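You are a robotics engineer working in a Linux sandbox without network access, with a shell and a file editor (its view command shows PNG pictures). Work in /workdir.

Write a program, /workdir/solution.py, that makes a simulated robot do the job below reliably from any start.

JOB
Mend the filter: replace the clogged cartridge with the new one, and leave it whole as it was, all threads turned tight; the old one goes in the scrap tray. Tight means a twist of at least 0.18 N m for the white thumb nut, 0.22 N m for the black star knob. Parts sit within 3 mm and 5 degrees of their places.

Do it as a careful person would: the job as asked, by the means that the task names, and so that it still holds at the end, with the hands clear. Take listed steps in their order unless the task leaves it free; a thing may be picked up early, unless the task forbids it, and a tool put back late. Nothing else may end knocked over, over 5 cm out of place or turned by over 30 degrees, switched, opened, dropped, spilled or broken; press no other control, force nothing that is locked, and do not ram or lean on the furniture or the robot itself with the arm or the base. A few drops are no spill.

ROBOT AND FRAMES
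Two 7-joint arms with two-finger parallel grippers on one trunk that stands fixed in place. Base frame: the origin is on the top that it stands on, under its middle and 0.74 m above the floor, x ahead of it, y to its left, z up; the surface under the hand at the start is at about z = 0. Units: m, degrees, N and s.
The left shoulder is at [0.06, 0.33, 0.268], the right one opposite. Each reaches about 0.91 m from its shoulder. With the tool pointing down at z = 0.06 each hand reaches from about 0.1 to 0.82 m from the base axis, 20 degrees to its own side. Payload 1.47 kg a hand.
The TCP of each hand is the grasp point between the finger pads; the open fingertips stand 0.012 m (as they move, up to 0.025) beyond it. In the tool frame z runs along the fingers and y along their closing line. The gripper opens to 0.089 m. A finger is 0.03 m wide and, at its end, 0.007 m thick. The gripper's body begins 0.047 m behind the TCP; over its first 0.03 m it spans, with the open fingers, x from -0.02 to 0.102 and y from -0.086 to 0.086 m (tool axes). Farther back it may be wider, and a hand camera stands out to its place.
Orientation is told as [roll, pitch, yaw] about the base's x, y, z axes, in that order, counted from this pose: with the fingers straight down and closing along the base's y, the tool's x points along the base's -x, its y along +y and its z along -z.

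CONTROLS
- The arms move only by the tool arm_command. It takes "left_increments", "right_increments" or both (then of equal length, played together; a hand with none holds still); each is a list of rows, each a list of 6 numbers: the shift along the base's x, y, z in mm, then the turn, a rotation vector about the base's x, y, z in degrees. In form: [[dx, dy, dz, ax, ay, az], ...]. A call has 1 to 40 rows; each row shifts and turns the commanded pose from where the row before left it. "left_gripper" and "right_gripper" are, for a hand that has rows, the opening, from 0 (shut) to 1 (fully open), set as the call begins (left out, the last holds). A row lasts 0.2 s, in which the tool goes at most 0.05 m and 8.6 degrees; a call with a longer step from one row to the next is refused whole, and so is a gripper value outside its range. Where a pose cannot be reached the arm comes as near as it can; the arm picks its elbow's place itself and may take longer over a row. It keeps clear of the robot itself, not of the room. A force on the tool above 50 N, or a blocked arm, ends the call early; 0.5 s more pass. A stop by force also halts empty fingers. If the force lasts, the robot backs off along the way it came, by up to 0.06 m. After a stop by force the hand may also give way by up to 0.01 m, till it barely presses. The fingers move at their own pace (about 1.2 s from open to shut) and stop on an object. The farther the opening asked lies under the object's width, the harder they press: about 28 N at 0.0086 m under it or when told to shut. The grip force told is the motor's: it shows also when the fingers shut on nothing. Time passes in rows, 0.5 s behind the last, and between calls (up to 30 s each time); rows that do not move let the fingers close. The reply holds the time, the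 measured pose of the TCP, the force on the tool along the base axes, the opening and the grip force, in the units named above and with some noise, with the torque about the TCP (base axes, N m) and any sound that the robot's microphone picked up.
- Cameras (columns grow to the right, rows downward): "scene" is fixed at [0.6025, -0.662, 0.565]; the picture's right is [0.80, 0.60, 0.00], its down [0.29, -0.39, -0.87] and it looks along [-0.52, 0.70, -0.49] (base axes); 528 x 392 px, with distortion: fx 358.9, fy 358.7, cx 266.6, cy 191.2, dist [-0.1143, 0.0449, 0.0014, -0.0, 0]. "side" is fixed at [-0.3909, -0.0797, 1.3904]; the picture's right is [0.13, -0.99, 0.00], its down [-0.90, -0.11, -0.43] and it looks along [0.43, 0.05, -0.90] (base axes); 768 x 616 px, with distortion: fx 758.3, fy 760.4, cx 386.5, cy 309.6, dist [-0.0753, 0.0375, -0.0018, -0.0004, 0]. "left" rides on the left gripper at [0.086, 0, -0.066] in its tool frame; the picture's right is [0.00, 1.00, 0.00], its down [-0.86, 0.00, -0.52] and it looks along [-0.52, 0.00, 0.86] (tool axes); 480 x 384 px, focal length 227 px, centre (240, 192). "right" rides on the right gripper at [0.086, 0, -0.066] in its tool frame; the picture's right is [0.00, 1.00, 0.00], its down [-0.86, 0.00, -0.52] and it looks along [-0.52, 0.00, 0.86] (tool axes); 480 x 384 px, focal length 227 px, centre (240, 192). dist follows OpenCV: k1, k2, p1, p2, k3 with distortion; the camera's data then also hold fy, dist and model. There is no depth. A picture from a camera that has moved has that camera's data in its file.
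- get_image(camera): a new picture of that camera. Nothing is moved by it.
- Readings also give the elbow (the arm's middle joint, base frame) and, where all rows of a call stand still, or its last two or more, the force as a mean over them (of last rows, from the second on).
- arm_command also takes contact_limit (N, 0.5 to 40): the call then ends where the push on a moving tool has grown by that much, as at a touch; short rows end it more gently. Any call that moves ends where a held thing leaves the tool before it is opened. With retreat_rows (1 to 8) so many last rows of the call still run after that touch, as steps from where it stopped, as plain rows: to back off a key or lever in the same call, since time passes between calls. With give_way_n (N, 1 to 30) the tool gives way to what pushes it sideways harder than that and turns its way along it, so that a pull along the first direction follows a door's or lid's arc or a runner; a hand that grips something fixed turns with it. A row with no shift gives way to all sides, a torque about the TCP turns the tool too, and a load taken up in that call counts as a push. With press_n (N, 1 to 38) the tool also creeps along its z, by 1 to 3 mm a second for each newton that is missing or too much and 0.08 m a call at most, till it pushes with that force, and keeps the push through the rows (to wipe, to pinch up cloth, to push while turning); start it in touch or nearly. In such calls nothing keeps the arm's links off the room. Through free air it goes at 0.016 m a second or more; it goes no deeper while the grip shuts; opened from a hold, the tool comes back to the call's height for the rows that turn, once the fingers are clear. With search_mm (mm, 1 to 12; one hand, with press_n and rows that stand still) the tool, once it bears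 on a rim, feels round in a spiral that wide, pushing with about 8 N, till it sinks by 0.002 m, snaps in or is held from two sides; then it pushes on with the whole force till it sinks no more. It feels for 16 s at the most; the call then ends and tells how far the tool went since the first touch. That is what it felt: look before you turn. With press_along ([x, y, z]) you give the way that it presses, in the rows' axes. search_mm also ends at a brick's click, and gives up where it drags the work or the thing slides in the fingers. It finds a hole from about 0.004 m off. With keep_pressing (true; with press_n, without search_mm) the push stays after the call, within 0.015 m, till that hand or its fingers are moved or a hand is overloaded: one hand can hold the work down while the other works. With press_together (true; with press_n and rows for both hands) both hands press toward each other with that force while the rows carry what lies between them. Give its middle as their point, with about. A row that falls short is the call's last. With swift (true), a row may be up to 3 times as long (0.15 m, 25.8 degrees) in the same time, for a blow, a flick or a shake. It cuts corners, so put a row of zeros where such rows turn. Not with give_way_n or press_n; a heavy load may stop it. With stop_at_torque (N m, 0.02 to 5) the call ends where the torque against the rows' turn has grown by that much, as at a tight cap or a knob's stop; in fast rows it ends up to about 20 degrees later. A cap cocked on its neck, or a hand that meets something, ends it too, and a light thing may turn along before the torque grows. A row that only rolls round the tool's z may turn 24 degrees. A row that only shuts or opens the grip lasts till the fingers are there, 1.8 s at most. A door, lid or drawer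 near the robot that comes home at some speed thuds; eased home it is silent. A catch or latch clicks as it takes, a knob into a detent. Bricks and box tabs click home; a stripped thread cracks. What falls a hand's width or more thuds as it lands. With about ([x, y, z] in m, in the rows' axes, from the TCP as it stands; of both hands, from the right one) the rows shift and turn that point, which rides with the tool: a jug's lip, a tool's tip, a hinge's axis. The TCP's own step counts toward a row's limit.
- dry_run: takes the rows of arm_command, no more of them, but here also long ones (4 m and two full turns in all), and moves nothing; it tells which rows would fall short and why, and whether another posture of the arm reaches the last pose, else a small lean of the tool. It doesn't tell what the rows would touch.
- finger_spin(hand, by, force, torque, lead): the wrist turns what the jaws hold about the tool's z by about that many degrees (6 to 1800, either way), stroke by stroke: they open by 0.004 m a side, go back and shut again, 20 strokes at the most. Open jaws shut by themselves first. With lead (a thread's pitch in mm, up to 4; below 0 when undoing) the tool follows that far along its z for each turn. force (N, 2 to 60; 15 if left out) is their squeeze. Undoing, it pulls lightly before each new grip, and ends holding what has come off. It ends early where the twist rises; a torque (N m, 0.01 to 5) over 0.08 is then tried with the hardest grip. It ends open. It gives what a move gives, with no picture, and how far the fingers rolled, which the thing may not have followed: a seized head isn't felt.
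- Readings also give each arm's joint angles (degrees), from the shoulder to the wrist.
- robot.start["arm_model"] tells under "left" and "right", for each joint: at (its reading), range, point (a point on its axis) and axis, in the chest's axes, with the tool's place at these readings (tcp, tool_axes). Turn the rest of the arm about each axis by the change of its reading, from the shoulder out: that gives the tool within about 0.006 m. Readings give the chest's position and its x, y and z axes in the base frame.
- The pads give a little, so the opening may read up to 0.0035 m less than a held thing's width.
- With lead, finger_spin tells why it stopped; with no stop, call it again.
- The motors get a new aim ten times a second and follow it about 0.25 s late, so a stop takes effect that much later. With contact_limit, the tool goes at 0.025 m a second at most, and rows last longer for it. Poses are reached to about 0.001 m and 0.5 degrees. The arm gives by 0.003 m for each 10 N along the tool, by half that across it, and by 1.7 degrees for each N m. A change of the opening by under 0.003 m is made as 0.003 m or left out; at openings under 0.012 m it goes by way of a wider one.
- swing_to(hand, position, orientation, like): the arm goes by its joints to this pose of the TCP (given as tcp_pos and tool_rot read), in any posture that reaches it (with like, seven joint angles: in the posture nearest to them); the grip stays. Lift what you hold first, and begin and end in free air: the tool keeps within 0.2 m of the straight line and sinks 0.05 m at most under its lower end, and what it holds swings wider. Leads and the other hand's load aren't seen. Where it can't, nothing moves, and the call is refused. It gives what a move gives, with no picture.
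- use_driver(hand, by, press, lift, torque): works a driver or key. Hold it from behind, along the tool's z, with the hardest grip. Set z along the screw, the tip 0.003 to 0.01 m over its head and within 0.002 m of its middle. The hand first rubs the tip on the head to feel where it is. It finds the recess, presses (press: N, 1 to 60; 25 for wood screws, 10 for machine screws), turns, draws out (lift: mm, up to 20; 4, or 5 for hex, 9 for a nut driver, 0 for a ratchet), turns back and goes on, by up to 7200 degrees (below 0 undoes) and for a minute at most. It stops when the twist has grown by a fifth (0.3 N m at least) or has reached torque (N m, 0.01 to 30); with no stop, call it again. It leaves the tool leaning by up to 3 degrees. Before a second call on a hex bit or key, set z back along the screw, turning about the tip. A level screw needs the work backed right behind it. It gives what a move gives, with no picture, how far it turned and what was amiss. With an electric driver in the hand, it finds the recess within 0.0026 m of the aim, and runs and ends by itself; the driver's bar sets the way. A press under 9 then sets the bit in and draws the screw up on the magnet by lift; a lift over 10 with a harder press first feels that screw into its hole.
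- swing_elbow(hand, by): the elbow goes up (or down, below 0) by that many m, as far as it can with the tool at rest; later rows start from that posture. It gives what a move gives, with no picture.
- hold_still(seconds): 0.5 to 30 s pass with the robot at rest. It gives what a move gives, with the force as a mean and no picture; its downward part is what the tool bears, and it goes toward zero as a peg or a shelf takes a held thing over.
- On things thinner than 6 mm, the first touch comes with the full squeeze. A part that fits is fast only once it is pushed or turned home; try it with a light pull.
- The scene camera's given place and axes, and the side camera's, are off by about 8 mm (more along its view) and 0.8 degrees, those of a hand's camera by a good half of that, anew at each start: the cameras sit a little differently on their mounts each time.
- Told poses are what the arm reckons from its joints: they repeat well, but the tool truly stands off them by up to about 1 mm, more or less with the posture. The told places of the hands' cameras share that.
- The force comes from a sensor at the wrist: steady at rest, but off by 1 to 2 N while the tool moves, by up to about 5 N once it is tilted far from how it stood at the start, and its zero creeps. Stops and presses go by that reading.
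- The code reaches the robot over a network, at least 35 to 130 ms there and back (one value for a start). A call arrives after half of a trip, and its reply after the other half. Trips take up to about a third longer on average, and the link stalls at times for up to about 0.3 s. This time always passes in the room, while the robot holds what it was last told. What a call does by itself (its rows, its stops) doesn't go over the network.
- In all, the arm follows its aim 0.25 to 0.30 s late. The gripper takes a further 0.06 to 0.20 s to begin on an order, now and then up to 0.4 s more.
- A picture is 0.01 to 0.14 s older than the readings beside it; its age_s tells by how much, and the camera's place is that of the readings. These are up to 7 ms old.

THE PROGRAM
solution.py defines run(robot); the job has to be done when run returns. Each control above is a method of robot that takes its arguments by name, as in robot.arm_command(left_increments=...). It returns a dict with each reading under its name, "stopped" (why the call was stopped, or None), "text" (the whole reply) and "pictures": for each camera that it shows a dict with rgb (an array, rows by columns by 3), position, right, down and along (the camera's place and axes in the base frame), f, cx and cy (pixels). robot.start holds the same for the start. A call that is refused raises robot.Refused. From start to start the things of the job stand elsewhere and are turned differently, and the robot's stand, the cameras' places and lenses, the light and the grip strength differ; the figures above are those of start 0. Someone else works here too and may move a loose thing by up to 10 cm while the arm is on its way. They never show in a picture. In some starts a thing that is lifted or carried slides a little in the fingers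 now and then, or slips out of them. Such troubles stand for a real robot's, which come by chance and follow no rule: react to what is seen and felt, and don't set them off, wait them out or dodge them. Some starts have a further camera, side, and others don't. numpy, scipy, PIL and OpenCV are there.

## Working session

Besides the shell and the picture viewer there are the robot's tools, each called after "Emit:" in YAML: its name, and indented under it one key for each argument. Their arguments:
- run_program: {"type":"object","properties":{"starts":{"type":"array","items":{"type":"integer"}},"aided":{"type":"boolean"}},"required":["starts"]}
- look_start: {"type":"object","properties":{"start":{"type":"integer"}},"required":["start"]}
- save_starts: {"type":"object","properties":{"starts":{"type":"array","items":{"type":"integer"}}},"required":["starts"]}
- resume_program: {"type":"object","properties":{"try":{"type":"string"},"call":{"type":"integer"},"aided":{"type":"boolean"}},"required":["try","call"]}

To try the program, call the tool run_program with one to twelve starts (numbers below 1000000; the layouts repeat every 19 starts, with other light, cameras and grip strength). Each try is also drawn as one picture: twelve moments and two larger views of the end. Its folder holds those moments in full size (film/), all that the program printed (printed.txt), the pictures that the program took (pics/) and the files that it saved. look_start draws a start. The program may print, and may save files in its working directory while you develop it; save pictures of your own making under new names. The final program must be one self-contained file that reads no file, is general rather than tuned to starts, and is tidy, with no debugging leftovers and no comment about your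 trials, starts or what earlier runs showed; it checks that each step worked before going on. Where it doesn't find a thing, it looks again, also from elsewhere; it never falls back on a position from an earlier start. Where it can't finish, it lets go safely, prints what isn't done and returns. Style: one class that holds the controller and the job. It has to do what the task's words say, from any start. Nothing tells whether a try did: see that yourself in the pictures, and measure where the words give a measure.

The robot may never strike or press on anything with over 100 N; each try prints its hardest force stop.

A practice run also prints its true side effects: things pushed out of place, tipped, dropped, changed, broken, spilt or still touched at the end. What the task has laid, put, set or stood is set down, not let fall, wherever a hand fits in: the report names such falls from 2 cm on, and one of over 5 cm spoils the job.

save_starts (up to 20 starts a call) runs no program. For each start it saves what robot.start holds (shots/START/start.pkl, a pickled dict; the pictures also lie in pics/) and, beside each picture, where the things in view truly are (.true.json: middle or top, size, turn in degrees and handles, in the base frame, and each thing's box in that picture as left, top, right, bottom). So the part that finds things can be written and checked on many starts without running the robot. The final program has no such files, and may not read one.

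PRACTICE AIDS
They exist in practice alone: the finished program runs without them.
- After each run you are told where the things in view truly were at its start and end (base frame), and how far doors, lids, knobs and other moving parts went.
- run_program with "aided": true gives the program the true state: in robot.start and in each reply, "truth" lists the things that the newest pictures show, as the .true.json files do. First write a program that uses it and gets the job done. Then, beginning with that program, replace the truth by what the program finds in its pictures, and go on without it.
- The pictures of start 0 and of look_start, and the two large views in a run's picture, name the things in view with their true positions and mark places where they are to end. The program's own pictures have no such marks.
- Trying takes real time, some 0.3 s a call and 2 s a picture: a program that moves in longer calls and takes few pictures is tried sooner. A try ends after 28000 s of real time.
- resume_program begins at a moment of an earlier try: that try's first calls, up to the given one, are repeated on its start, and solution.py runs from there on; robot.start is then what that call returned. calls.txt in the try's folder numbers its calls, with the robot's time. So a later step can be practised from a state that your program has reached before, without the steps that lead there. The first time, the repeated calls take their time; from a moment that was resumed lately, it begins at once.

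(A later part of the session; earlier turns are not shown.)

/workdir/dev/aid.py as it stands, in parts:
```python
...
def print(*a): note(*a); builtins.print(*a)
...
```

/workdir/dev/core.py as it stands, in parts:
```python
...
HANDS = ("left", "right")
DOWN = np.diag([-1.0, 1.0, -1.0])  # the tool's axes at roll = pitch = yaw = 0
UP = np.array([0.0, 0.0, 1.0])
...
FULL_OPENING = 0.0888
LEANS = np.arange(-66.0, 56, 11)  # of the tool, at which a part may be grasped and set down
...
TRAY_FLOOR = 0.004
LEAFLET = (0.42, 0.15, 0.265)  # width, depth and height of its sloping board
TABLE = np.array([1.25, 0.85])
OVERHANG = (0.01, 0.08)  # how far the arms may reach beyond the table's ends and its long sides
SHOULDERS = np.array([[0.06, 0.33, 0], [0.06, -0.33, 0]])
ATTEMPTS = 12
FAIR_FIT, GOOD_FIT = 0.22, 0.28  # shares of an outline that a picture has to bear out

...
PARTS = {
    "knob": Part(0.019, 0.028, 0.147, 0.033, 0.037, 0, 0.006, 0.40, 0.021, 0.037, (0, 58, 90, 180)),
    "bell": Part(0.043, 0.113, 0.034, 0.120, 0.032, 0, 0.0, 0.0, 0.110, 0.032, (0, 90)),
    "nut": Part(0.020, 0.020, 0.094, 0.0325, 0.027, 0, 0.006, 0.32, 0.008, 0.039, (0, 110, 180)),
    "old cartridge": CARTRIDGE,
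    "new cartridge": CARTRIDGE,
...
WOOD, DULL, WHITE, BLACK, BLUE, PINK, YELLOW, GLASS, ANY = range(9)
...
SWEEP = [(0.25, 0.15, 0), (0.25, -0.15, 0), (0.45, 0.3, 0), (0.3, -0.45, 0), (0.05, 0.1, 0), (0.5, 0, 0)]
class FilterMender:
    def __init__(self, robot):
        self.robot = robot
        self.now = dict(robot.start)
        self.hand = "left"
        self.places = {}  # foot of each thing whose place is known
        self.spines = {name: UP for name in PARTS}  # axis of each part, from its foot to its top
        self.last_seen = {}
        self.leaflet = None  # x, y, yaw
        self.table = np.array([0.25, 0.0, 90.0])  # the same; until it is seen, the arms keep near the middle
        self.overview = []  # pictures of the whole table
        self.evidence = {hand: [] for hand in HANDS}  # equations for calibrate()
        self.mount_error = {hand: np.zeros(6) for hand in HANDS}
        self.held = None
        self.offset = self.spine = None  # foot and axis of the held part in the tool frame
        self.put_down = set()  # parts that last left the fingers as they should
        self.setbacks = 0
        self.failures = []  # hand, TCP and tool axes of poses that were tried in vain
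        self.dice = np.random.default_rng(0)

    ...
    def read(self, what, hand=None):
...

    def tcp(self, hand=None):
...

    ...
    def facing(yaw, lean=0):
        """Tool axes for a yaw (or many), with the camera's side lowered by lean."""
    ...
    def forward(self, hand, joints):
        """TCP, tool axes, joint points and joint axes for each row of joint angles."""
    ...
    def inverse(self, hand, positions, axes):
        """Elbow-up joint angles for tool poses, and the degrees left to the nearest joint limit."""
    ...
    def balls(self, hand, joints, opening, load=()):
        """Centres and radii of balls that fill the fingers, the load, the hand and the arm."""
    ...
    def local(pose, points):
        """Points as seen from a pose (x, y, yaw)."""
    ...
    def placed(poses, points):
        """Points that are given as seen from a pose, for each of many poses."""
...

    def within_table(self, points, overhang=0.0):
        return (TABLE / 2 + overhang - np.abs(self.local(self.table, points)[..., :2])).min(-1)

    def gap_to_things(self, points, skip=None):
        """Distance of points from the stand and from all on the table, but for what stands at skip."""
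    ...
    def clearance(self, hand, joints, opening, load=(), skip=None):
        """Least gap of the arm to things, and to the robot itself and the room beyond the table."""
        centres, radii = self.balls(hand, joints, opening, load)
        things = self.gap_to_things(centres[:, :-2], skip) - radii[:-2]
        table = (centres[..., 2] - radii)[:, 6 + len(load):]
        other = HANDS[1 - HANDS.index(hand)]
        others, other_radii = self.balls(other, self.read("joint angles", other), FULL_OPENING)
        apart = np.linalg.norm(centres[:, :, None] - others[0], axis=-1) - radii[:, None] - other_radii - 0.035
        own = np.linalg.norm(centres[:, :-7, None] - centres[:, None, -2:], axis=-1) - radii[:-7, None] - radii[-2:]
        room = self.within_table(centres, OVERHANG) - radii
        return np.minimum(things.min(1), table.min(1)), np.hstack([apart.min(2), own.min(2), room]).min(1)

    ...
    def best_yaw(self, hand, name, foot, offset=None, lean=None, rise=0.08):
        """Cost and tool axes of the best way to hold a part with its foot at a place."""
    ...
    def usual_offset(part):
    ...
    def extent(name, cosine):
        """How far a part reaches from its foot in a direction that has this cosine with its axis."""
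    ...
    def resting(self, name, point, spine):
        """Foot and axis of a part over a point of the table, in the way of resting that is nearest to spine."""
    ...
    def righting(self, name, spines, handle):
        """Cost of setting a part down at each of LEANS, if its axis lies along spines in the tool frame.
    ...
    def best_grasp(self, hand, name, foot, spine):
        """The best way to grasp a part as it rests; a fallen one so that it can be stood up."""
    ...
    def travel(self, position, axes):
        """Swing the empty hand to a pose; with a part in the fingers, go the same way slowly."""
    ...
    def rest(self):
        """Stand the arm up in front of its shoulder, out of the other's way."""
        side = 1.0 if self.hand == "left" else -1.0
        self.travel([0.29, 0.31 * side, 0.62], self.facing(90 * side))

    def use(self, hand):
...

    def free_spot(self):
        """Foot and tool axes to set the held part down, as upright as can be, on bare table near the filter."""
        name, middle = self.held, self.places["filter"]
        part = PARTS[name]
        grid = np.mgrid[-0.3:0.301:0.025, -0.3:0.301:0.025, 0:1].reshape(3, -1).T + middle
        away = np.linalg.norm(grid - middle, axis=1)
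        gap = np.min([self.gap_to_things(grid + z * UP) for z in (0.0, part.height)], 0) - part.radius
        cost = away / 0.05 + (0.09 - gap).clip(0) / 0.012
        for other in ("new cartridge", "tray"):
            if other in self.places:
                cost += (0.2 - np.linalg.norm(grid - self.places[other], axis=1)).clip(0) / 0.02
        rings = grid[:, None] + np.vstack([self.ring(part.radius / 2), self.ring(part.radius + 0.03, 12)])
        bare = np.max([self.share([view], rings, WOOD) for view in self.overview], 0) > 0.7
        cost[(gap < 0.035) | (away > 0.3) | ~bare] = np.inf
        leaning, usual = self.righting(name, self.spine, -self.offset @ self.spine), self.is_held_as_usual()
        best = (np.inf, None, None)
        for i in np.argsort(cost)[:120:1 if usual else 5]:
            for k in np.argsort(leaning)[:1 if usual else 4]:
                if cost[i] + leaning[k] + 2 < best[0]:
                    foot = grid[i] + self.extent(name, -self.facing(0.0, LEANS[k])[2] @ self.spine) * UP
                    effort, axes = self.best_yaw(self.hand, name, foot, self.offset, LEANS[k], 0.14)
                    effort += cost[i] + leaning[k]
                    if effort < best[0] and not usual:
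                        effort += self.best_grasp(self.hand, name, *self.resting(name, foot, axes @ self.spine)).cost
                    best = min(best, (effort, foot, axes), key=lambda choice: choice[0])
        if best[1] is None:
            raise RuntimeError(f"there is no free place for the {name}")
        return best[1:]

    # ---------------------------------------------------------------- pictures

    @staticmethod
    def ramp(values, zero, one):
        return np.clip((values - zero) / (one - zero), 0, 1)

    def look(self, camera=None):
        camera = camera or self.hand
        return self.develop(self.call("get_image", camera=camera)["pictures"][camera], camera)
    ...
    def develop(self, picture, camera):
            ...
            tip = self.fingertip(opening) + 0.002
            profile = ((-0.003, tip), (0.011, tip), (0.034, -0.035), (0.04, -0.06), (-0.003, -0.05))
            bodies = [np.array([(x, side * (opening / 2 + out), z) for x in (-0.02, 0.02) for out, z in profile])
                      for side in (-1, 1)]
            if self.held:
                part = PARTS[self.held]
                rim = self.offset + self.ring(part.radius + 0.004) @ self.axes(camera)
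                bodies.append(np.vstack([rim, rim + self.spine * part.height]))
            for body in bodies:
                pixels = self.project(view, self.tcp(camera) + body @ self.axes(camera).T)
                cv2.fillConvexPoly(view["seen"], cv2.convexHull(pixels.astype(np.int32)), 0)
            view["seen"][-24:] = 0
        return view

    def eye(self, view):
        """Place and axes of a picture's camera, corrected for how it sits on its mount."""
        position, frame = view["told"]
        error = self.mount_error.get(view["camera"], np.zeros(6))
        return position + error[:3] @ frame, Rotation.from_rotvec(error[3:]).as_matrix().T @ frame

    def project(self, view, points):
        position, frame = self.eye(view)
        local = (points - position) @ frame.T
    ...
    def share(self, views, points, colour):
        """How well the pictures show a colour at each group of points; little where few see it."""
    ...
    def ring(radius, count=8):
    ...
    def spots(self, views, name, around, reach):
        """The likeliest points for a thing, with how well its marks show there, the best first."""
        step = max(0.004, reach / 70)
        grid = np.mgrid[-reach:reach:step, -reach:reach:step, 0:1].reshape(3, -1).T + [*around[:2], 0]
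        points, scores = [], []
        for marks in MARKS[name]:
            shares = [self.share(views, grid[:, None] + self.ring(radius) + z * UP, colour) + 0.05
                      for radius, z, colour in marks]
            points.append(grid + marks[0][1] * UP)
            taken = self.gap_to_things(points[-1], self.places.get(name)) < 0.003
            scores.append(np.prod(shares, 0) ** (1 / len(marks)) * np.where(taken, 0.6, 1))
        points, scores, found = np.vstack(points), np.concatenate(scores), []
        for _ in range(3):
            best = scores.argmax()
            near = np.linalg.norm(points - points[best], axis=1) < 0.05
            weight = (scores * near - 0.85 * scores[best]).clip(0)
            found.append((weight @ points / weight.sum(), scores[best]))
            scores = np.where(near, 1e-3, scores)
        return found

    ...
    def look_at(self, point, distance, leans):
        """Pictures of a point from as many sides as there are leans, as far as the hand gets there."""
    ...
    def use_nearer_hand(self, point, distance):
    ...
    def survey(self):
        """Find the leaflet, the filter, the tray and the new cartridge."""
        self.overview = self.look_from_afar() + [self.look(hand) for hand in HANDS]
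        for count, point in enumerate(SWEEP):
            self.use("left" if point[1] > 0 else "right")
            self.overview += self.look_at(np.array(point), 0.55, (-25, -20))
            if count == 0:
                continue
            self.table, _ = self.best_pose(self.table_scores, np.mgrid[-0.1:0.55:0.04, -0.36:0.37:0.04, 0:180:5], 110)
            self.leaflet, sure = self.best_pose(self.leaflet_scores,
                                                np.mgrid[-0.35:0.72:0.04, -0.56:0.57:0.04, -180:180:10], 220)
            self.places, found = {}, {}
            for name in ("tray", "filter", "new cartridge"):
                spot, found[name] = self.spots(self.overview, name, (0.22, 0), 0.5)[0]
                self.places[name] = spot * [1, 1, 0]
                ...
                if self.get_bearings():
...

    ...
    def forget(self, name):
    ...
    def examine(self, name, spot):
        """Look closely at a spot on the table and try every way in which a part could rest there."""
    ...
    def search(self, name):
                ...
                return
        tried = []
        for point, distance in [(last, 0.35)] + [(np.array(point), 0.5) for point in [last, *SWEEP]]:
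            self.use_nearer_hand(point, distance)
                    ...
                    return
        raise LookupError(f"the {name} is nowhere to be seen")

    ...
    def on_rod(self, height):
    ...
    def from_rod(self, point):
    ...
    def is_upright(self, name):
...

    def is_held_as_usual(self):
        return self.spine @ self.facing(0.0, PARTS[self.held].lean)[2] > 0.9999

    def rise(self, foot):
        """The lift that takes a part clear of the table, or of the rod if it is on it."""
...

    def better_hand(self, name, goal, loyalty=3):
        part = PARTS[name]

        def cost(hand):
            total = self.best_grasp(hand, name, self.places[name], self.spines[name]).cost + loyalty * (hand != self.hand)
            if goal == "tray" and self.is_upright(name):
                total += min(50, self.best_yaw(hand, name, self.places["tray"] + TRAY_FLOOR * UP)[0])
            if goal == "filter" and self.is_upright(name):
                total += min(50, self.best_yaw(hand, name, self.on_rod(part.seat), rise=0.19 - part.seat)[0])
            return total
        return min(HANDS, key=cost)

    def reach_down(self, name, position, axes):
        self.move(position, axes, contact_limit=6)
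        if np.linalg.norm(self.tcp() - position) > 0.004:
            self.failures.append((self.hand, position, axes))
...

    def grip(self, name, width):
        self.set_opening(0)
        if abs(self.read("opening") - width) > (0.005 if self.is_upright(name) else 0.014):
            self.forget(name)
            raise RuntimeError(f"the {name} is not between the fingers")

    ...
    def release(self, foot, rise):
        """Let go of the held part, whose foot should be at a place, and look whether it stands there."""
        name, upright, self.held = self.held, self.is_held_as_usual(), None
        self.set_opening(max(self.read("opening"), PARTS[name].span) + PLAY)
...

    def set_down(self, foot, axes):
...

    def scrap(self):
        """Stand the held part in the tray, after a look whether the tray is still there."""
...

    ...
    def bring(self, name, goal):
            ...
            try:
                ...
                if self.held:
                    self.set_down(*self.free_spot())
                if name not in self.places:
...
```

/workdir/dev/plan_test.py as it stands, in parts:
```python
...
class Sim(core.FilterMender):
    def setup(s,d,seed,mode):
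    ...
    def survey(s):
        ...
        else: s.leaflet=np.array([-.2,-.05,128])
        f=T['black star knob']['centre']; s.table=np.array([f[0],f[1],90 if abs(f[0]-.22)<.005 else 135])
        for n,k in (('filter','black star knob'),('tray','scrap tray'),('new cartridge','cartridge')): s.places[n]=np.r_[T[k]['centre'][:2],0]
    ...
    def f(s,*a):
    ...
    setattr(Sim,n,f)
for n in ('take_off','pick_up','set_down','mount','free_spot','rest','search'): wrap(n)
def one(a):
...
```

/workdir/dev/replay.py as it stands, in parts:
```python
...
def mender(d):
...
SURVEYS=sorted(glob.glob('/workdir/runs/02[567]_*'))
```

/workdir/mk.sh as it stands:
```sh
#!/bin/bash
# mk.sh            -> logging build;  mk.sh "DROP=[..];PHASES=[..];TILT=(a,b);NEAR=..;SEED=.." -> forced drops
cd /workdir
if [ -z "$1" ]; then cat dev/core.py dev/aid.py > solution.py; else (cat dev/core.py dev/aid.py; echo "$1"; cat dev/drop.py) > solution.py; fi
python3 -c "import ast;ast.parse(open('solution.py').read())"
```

View /workdir/v/l10.png

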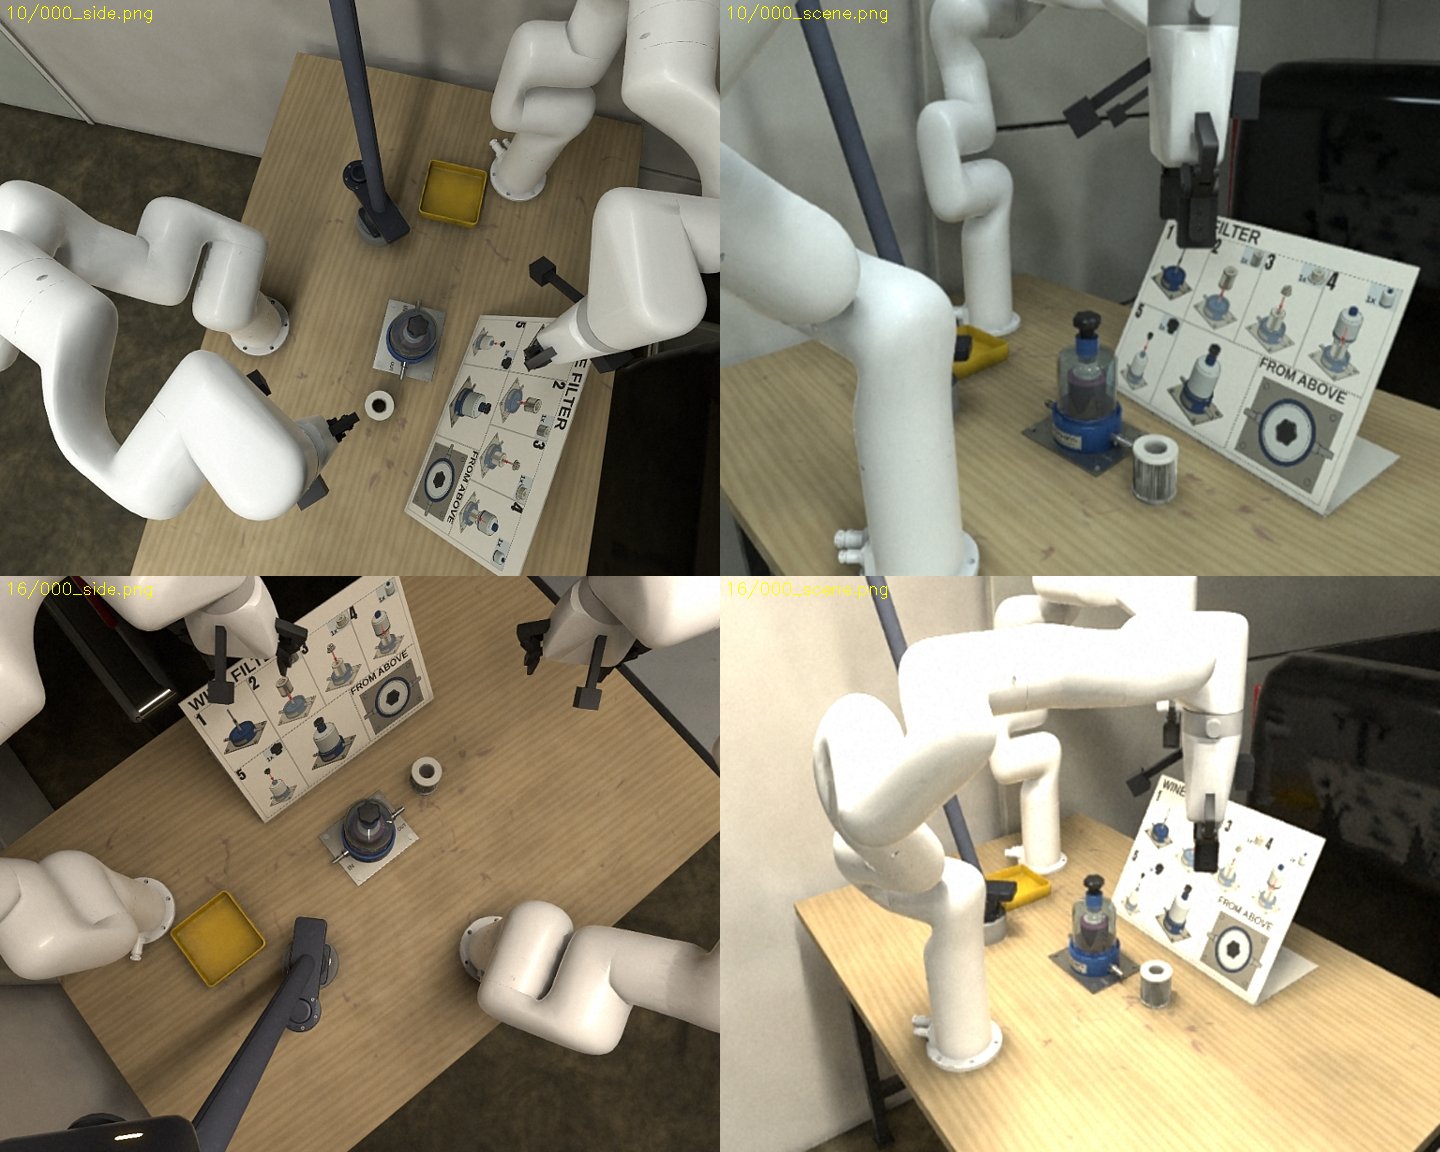

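```bash
cd /workdir && python3 - <<'EOF'
p='dev/core.py'; s=open(p).read()
def rep(a,b,n=1):
    global s
    assert s.count(a)==n,(a,s.count(a)); s=s.replace(a,b)
a=s.index('    def free_spot(self'); b=s.index('    # ---------------------------------------------------------------- pictures')
s=s[:a]+'''    def free_spot(self, hand, name, offset, spine):
        """Cost, foot and tool axes to set a part down, as upright as can be, on bare table near the filter."""
        part, middle = PARTS[name], self.places["filter"]
        grid = np.mgrid[-0.3:0.301:0.025, -0.3:0.301:0.025, 0:1].reshape(3, -1).T + middle
        away = np.linalg.norm(grid - middle, axis=1)
        gap = np.min([self.gap_to_things(grid + z * UP) for z in (0.0, part.height)], 0) - part.radius
        cost = away / 0.05 + (0.09 - gap).clip(0) / 0.012 + (0.2 - self.within_table(grid)).clip(0) / 0.04
        for other in ("new cartridge", "tray"):
            if other in self.places:
                cost += (0.2 - np.linalg.norm(grid - self.places[other], axis=1)).clip(0) / 0.02
        rings = grid[:, None] + np.vstack([self.ring(part.radius / 2), self.ring(part.radius + 0.03, 12)])
        bare = np.max([self.share([view], rings, WOOD) for view in self.overview], 0) > 0.7
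        cost[(gap < 0.035) | (away > 0.3) | ~bare] = np.inf
        leaning, usual = self.righting(name, spine, -offset @ spine), self.is_usual(name, spine)
        best = (np.inf, None, None)
        for i in np.argsort(cost)[:120:1 if usual else 5]:
            for k in np.argsort(leaning)[:1 if usual else 4]:
                if cost[i] + leaning[k] + 2 < best[0]:
                    foot = grid[i] + self.extent(name, -self.facing(0.0, LEANS[k])[2] @ spine) * UP
                    effort, axes = self.best_yaw(hand, name, foot, offset, LEANS[k], 0.14)
                    effort += cost[i] + leaning[k]
                    if effort < best[0] and not usual:
                        effort += self.best_grasp(hand, name, *self.resting(name, foot, axes @ spine)).cost
                    best = min(best, (effort, foot, axes), key=lambda choice: choice[0])
        return best

'''+s[b:]
rep('''    def is_held_as_usual(self):
        return self.spine @ self.facing(0.0, PARTS[self.held].lean)[2] > 0.9999
''','''    def usual_spine(self, name):
        return self.facing(0.0, PARTS[name].lean)[2]

    def is_usual(self, name, spine):
        """Whether a part with this axis in the tool frame is held as it is when taken upright."""
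        return spine @ self.usual_spine(name) > 0.9999
''')
rep("name, upright, self.held = self.held, self.is_held_as_usual(), None","name, upright, self.held = self.held, self.is_usual(self.held, self.spine), None")
a=s.index('    def better_hand(self'); b=s.index('    def reach_down(self')
s=s[:a]+'''    def better_hand(self, name, goal, loyalty=3):
        """The hand that can more easily take a part and bring it to its goal."""
        part = PARTS[name]

        def cost(hand):
            taking, bringing = self.best_grasp(hand, name, self.places[name], self.spines[name]).cost, 0
            if self.is_upright(name) and goal == "table":
                bringing = self.free_spot(hand, name, self.usual_offset(part), self.usual_spine(name))[0]
            elif self.is_upright(name):
                foot = self.on_rod(part.seat) if goal == "filter" else self.places["tray"] + TRAY_FLOOR * UP
                bringing = self.best_yaw(hand, name, foot, rise=self.rise(foot))[0]
            return taking + min(50, bringing) + loyalty * (hand != self.hand)
        return min(HANDS, key=cost)

'''+s[b:]
rep('''    def scrap(self):''','''    def put_aside(self):
        cost, foot, axes = self.free_spot(self.hand, self.held, self.offset, self.spine)
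        if not np.isfinite(cost):
            raise RuntimeError(f"there is no free place for the {self.held}")
        self.set_down(foot, axes)

    def scrap(self):''')
s=s.replace('self.set_down(*self.free_spot())','self.put_aside()')
open(p,'w').write(s)
for p in ('dev/aid.py','dev/drop.py'):
    s=open(p).read(); s=s.replace('self.is_held_as_usual()','self.is_usual(self.held,self.spine)'); open(p,'w').write(s)
p='dev/plan_test.py'; s=open(p).read(); s=s.replace("'free_spot'","'put_aside'"); open(p,'w').write(s)
EOF
cd dev; time python3 plan_test.py 0 0 1
```

```text
1 0 apart 0.047 40s kno[0.37 0.1 ] bel[0.5 0.07] nut[0.27 0.12] old[0.24 0.3 ]
0 1 apart 0.021 26s kno[ 0.27 -0.23] bel[0.42 0.17] nut[0.3 0.12] old[0.24 0.3 ]
10 2 apart 0.007 73s kno[0.15 0.02] !put_:he bell !put_:he bell !put_:he bell bel[ 0.07 -0.13] nut[0.22 0.07] old[0.03 0.17] !pick:reached !pick:reached !pick:reached
2 3 apart 0.032 45s kno[0.3 0.12] bel[0.4 0.2] nut[ 0.3 -0.15] old[0.24 0.3 ]
3 4 apart 0.034 26s kno[0.37 0.1 ] bel[ 0.45 -0. ] nut[ 0.32 -0.18] old[0.24 0.3 ] R
4 5 apart 0.007 31s kno[ 0.38 -0.09] bel[0.45 0.04] nut[ 0.3 -0.14] old[ 0.4 -0.32]
5 6 apart 0.038 38s kno[0.3 0.12] bel[0.4 0.2] nut[ 0.32 -0.13] old[0.24 0.3 ]
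6 7 apart 0.077 36s kno[0.37 0.1 ] bel[ 0.42 -0.03] nut[0.27 0.12] old[0.24 0.3 ]
7 8 apart 0.029 34s kno[0.35 0.12] bel[0.47 0.12] nut[0.25 0.12] old[0.24 0.3 ]
8 9 apart 0.070 43s kno[0.37 0.15] bel[0.5 0.12] nut[0.37 0.05] old[0.24 0.35]
9 10 apart 0.030 51s kno[ 0.32 -0.3 ] bel[ 0.47 -0.2 ] nut[0.15 0.02] old[0.03 0.17]
11 11 apart 0.059 44s kno[0.35 0.12] bel[0.45 0.15] nut[0.37 0.02] old[0.24 0.3 ]
12 12 apart 0.077 42s kno[0.37 0.1 ] bel[ 0.45 -0. ] nut[0.27 0.12] old[0.24 0.3 ]
13 13 apart 0.029 50s kno[0.3 0.1] bel[ 0.4 -0.15] nut[0.35 0.02] old[0.03 0.17]
14 14 apart 0.036 23s kno[0.35 0.12] bel[0.15 0.12] nut[0.47 0.12] old[0.24 0.3 ]
15 15 apart 0.035 19s kno[0.37 0.1 ] bel[0.15 0.12] nut[0.27 0.12] old[0.24 0.3 ]
16 16 apart 0.007 36s kno[ 0.32 -0.3 ] !put_:he bell !put_:he bell !put_:he bell bel[ 0.07 -0.13] nut[0.15 0.02] old[0.03 0.17] !pick:reached !pick:reached !pick:reached
17 17 apart 0.027 20s kno[0.37 0.15] bel[0.5 0.1] nut[0.27 0.17] old[0.24 0.35]
18 18 apart 0.020 22s kno[0.37 0.1 ] bel[ 0.47 -0. ] nut[0.27 0.12] old[0.24 0.3 ]
real	6m8.130s
user	11m42.801s
sys	0m2.633s
```

```bash
cd /workdir && python3 - <<'EOF'
p='dev/core.py'; s=open(p).read()
def rep(a,b,n=1):
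    global s
    assert s.count(a)==n,(a,s.count(a)); s=s.replace(a,b)
rep('''OVERHANG = (0.01, 0.08)  # how far the arms may reach beyond the table's ends and its long sides
''','''OVERHANG = (0.01, 0.08)  # how far the arms may reach beyond the table's ends and its side behind the leaflet
''')
rep('np.array([0.25, 0.0, 90.0])','np.array([0.25, 0.0, -90.0])')
rep('''    def within_table(self, points, overhang=0.0):
        return (TABLE / 2 + overhang - np.abs(self.local(self.table, points)[..., :2])).min(-1)
''','''    def within_table(self, points):
        return (TABLE / 2 - np.abs(self.local(self.table, points)[..., :2])).min(-1)

    def gap_to_room(self, points):
        """Only the side of the table that the leaflet faces, where people work, is taken to be open."""
        x, y, _ = np.moveaxis(self.local(self.table, points), -1, 0)
        return (TABLE / 2 + OVERHANG - np.stack([np.abs(x), y], -1)).min(-1)
''')
rep("room = self.within_table(centres, OVERHANG) - radii","room = self.gap_to_room(centres) - radii")
rep('''            self.places, found = {}, {}
''','''            self.table[2] += 180 * (np.cos(np.radians(self.table[2] - self.leaflet[2])) < 0)
            self.places, found = {}, {}
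''')
rep('''            if self.is_upright(name) and goal == "table":
                bringing''','''            if not np.isfinite(taking):
                return 1000 + loyalty * (hand != self.hand)
            if self.is_upright(name) and goal == "table":
                bringing''')
open(p,'w').write(s)
p='dev/plan_test.py'; s=open(p).read()
rep("else 135])","else 135]); s.table[2]+=180*(np.cos(np.radians(s.table[2]-s.leaflet[2]))<0)")
open(p,'w').write(s)
EOF
cd dev; export OMP_NUM_THREADS=1 OPENBLAS_NUM_THREADS=1; time python3 plan_test.py 0 0 1
```

```text
1 0 apart 0.047 23s kno[0.37 0.1 ] bel[0.5 0.07] nut[0.27 0.12] old[0.24 0.3 ]
0 1 apart 0.021 11s kno[ 0.27 -0.23] bel[0.42 0.17] nut[0.3 0.12] old[0.24 0.3 ]
10 2 apart 0.008 44s kno[0.15 0.02] !put_:he bell !put_:he bell !put_:he bell bel[ 0.07 -0.13] nut[0.22 0.07] old[0.03 0.17] R
2 3 apart 0.032 28s kno[0.3 0.12] bel[0.4 0.2] nut[ 0.3 -0.15] old[0.24 0.3 ]
3 4 apart 0.034 10s kno[0.37 0.1 ] bel[ 0.45 -0. ] nut[ 0.32 -0.18] old[0.24 0.3 ] R
4 5 apart 0.007 18s kno[ 0.38 -0.09] bel[0.45 0.04] nut[ 0.3 -0.14] old[ 0.4 -0.32]
5 6 apart 0.038 32s kno[0.3 0.12] bel[0.4 0.2] nut[ 0.32 -0.13] old[0.24 0.3 ]
6 7 apart 0.077 17s kno[0.37 0.1 ] bel[ 0.42 -0.03] nut[0.27 0.12] old[0.24 0.3 ]
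7 8 apart 0.029 23s kno[0.35 0.12] bel[0.47 0.12] nut[0.25 0.12] old[0.24 0.3 ]
8 9 apart 0.070 28s kno[0.37 0.15] bel[0.5 0.12] nut[0.37 0.05] old[0.24 0.35]
9 10 apart 0.030 28s kno[ 0.32 -0.3 ] bel[ 0.47 -0.2 ] nut[0.15 0.02] old[0.03 0.17]
11 11 apart 0.059 23s kno[0.35 0.12] bel[0.45 0.15] nut[0.37 0.02] old[0.24 0.3 ]
12 12 apart 0.077 13s kno[0.37 0.1 ] bel[ 0.45 -0. ] nut[0.27 0.12] old[0.24 0.3 ]
13 13 apart 0.029 19s kno[0.3 0.1] bel[ 0.4 -0.15] nut[0.35 0.02] old[0.03 0.17]
14 14 apart 0.036 6s kno[0.35 0.12] bel[0.15 0.12] nut[0.47 0.12] old[0.24 0.3 ]
15 15 apart 0.035 8s kno[0.37 0.1 ] bel[0.15 0.12] nut[0.27 0.12] old[0.24 0.3 ]
16 16 apart 0.008 23s kno[ 0.32 -0.3 ] !put_:he bell !put_:he bell !put_:he bell bel[ 0.07 -0.13] nut[0.15 0.02] old[0.03 0.17] R
17 17 apart 0.027 13s kno[0.37 0.15] bel[0.5 0.1] nut[0.27 0.17] old[0.24 0.35]
18 18 apart 0.020 14s kno[0.37 0.1 ] bel[ 0.47 -0. ] nut[0.27 0.12] old[0.24 0.3 ]
real	3m23.443s
user	6m26.967s
sys	0m2.899s
```

```bash
cd /workdir/dev && export OMP_NUM_THREADS=1 OPENBLAS_NUM_THREADS=1; cat > t_x.py <<'EOF'
from plan_test import *
for i in (2,):
    d=SURVEYS[i]; m=Sim(mender(d).robot); m.setup(d,0,0); m.survey(); print(d,m.places['new cartridge'],m.leaflet,m.table,m.hand)
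    print(m.read('joint angles','left'),m.read('joint angles','right'))
    for n in ('knob','bell'):
      for h in HANDS:
        g=m.best_grasp(h,n,m.places[n],UP); f=m.free_spot(h,n,m.usual_offset(PARTS[n]),m.usual_spine(n))
        print(n,h,round(g.cost,1),m.inverse(h,g.position,g.axes)[0].round(),f[:2])
EOF
python3 t_x.py
```

```text
/workdir/runs/026_start10 [ 0.33 -0.2   0.  ] [  0.46  -0.05 -54.  ] [  0.25  -0.08 315.  ] left
[ 56.5   -5.07   0.   118.16   5.41  67.32  84.39] [  6.5 -14.9  -0.9  58.4  -0.3 136.4 -84.8]
knob left 0.0 [[ 65.  -1.   0. 126.  -0.  55.  -5.]] (np.float64(11.394206941954836), array([0.15, 0.02, 0.  ]))
knob right inf [[ 53. -28.   0. 151.  -0.  56.  53.]] (np.float64(9.480549781758976), array([ 0.35, -0.35,  0.  ]))
bell left 0.0 [[ 65.   1.   0. 128.  -0.  50.  -5.]] (inf, None)
bell right inf [[ 53. -25.   0. 154.  -0.  51.  53.]] (np.float64(10.54296621656502), array([ 0.3 , -0.35,  0.  ]))
```

```bash
cd /workdir && python3 - <<'EOF'
p='dev/core.py'; s=open(p).read()
def rep(a,b,n=1):
    global s
    assert s.count(a)==n,(a,s.count(a)); s=s.replace(a,b)
rep('''SHOULDERS = np.array([[0.06, 0.33, 0], [0.06, -0.33, 0]])
''','''SHOULDERS = np.array([[0.06, 0.33, 0], [0.06, -0.33, 0]])
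REST = np.array([5.0, -15, 0, 58.5, 0, 136.5, -85])  # joint angles of an arm that stands up, out of the way
''')
rep('''        others, other_radii = self.balls(other, self.read("joint angles", other), FULL_OPENING)
''','''        posture = REST if other == self.hand else self.read("joint angles", other)
        others, other_radii = self.balls(other, posture, FULL_OPENING)
''')
rep('''        """Stand the arm up in front of its shoulder, out of the other's way."""
        side = 1.0 if self.hand == "left" else -1.0
        self.travel([0.29, 0.31 * side, 0.62], self.facing(90 * side))
''','''        position, axes, *_ = self.forward(self.hand, REST)
        self.travel(position[0], axes[0])
''')
open(p,'w').write(s)
EOF
cd dev; export OMP_NUM_THREADS=1 OPENBLAS_NUM_THREADS=1; python3 - <<'EOF'
from replay import *
m=mender('/0')
for h,s in (('left',1),('right',-1)):
    print(m.inverse(h,[.29,.31*s,.62],m.facing(90.*s)),m.forward(h,REST)[0],Rotation.from_matrix(m.forward(h,REST)[1][0]@DOWN).as_euler('xyz',degrees=True))
EOF
time python3 plan_test.py 0 0 1
```

```text
1 0 apart 0.047 16s kno[0.37 0.1 ] bel[0.5 0.07] nut[0.27 0.12] old[0.24 0.3 ]
0 1 apart 0.021 10s kno[ 0.27 -0.23] bel[0.42 0.17] nut[0.3 0.12] old[0.24 0.3 ]
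10 2 apart 0.038 34s R kno[0.25 0.2 ] bel[0.2 0.1] nut[ 0.35 -0.35] L old[0.03 0.17] R
2 3 apart 0.032 30s kno[0.3 0.12] bel[0.4 0.2] nut[ 0.3 -0.15] old[0.24 0.3 ]
3 4 apart 0.034 11s kno[0.37 0.1 ] bel[ 0.45 -0. ] nut[ 0.32 -0.18] old[0.24 0.3 ] R
4 5 apart 0.032 15s L kno[ 0.38 -0.09] bel[0.45 0.04] nut[ 0.3 -0.14] old[ 0.4 -0.32]
5 6 apart 0.038 24s kno[0.3 0.12] bel[0.4 0.2] nut[ 0.32 -0.13] old[0.24 0.3 ]
6 7 apart 0.077 11s kno[0.37 0.1 ] bel[ 0.42 -0.03] nut[0.27 0.12] old[0.24 0.3 ]
7 8 apart 0.029 18s kno[0.35 0.12] bel[0.47 0.12] nut[0.25 0.12] old[0.24 0.3 ]
8 9 apart 0.070 25s kno[0.37 0.15] bel[0.5 0.12] nut[0.37 0.05] old[0.24 0.35]
9 10 apart 0.030 34s kno[ 0.32 -0.3 ] R bel[ 0.47 -0.25] nut[0.17 0.07] L old[0.03 0.17] R
11 11 apart 0.059 20s kno[0.35 0.12] bel[0.45 0.15] nut[0.37 0.02] old[0.24 0.3 ]
12 12 apart 0.077 21s kno[0.37 0.1 ] bel[ 0.45 -0. ] nut[0.27 0.12] old[0.24 0.3 ]
13 13 apart 0.029 25s R kno[0.25 0.12] bel[ 0.4 -0.15] nut[0.32 0.05] L old[0.03 0.17] R
14 14 apart 0.036 12s kno[0.35 0.12] bel[0.15 0.12] nut[0.47 0.12] old[0.24 0.3 ]
15 15 apart 0.035 15s kno[0.37 0.1 ] bel[0.15 0.12] nut[0.27 0.12] old[0.24 0.3 ]
16 16 apart 0.032 41s kno[ 0.32 -0.3 ] R bel[0.17 0.07] nut[ 0.1 -0.08] L old[0.03 0.17] R
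17 17 apart 0.027 19s kno[0.37 0.15] bel[0.5 0.1] nut[0.27 0.17] old[0.24 0.35]
18 18 apart 0.020 14s kno[0.37 0.1 ] bel[ 0.47 -0. ] nut[0.27 0.12] old[0.24 0.3 ]Traceback (most recent call last):
  File "<stdin>", line 2, in <module>
  File "/workdir/dev/replay.py", line 9, in mender
    n=int(d.split('start')[-1]); st=pickle.load(open(f'/workdir/shots/{n%19}/start.pkl','rb'))
ValueError: invalid literal for int() with base 10: '/0'

real	3m26.028s
user	6m40.122s
sys	0m4.392s
```

```bash
cd /workdir && python3 - <<'EOF'
p='dev/core.py'; s=open(p).read()
def rep(a,b,n=1):
    global s
    assert s.count(a)==n,(a,s.count(a)); s=s.replace(a,b)
rep('''            for body in bodies:
                pixels = self.project(view, self.tcp(camera) + body @ self.axes(camera).T)
                cv2.fillConvexPoly(view["seen"], cv2.convexHull(pixels.astype(np.int32)), 0)
            view["seen"][-24:] = 0
        return view
''','''            for body in bodies:
                self.hide(view, self.tcp(camera) + body @ self.axes(camera).T)
            view["seen"][-24:] = 0
        return view

    def hide(self, view, corners):
        cv2.fillConvexPoly(view["seen"], cv2.convexHull(self.project(view, corners).astype(np.int32)), 0)

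    def hide_fixtures(self, view):
        """Leave the leaflet and the filter out of a picture: they have the colours of the parts."""
        board = np.array([(x, y, z) for x in (-0.53, 0.53) for y, z in ((-0.56, 0), (0.5, 1.03), (0.8, 0))]) * LEAFLET
        self.hide(view, self.placed(self.leaflet[None], board)[0])
        self.hide(view, np.vstack([self.on_rod(height) + self.ring(0.053, 16) for height in (0, 0.045)]))
''')
rep('''            scores.append(np.prod(shares, 0) ** (1 / len(marks)) * np.where(taken, 0.6, 1))
''','''            weights = np.where(taken, 0.6, 1) * np.where(self.within_table(grid) > -0.01, 1, 0.1)
            scores.append(np.prod(shares, 0) ** (1 / len(marks)) * weights)
''')
a=s.index('        tried = []\n'); b=s.index('        raise LookupError(f"the {name} is nowhere')
s=s[:a]+'''        tried, best = [], (0, None, None)
        for count, point in enumerate(np.array([last, last, *SWEEP])):
            distance = 0.5 if count else 0.35
            self.use_nearer_hand(point, distance)
            views = self.look_at(point, distance, (-10, -10))
            for view in views:
                self.hide_fixtures(view)
            for spot, sure in self.spots(views, name, point, distance):
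                if sure > 0.4 and best[0] < SURE_FIT and all(np.linalg.norm(spot - old) > 0.025 for old in tried):
                    tried.append(spot)
                    _, quality, foot, spine = self.examine(name, spot)
                    middle = foot + spine * part.height / 2
                    quality -= 0.03 * sum(np.linalg.norm((middle - pose[1])[:2]) < 0.06 for pose in self.failures)
                    if quality > best[0] and self.from_rod(middle) > 0.05 + part.radius / 2:
                        best = quality, foot, spine
            if best[0] > max(SURE_FIT - 0.03 * count, FAIR_FIT):
                self.places[name], self.spines[name] = best[1:]
                return
'''+s[b:]
rep('FAIR_FIT, GOOD_FIT = 0.22, 0.28 ','FAIR_FIT, GOOD_FIT, SURE_FIT = 0.22, 0.28, 0.36 ')
rep('''        if not np.isfinite(cost):
            raise RuntimeError(f"the {name} cannot be reached")
''','''        if not np.isfinite(cost):
            if self.setbacks % 3 == 2:
                self.failures.append((self.hand, position, axes))
                self.forget(name)
            raise RuntimeError(f"the {name} cannot be reached")
''')
rep('''        if abs(self.read("opening") - width) > (0.005 if self.is_upright(name) else 0.014):
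''','''        if abs(self.read("opening") - width) > (0.005 if self.is_upright(name) else 0.014):
            self.failures.append((self.hand, self.tcp(), self.axes()))
''')
open(p,'w').write(s)
EOF
./mk.sh
```

```text
(no output)
```

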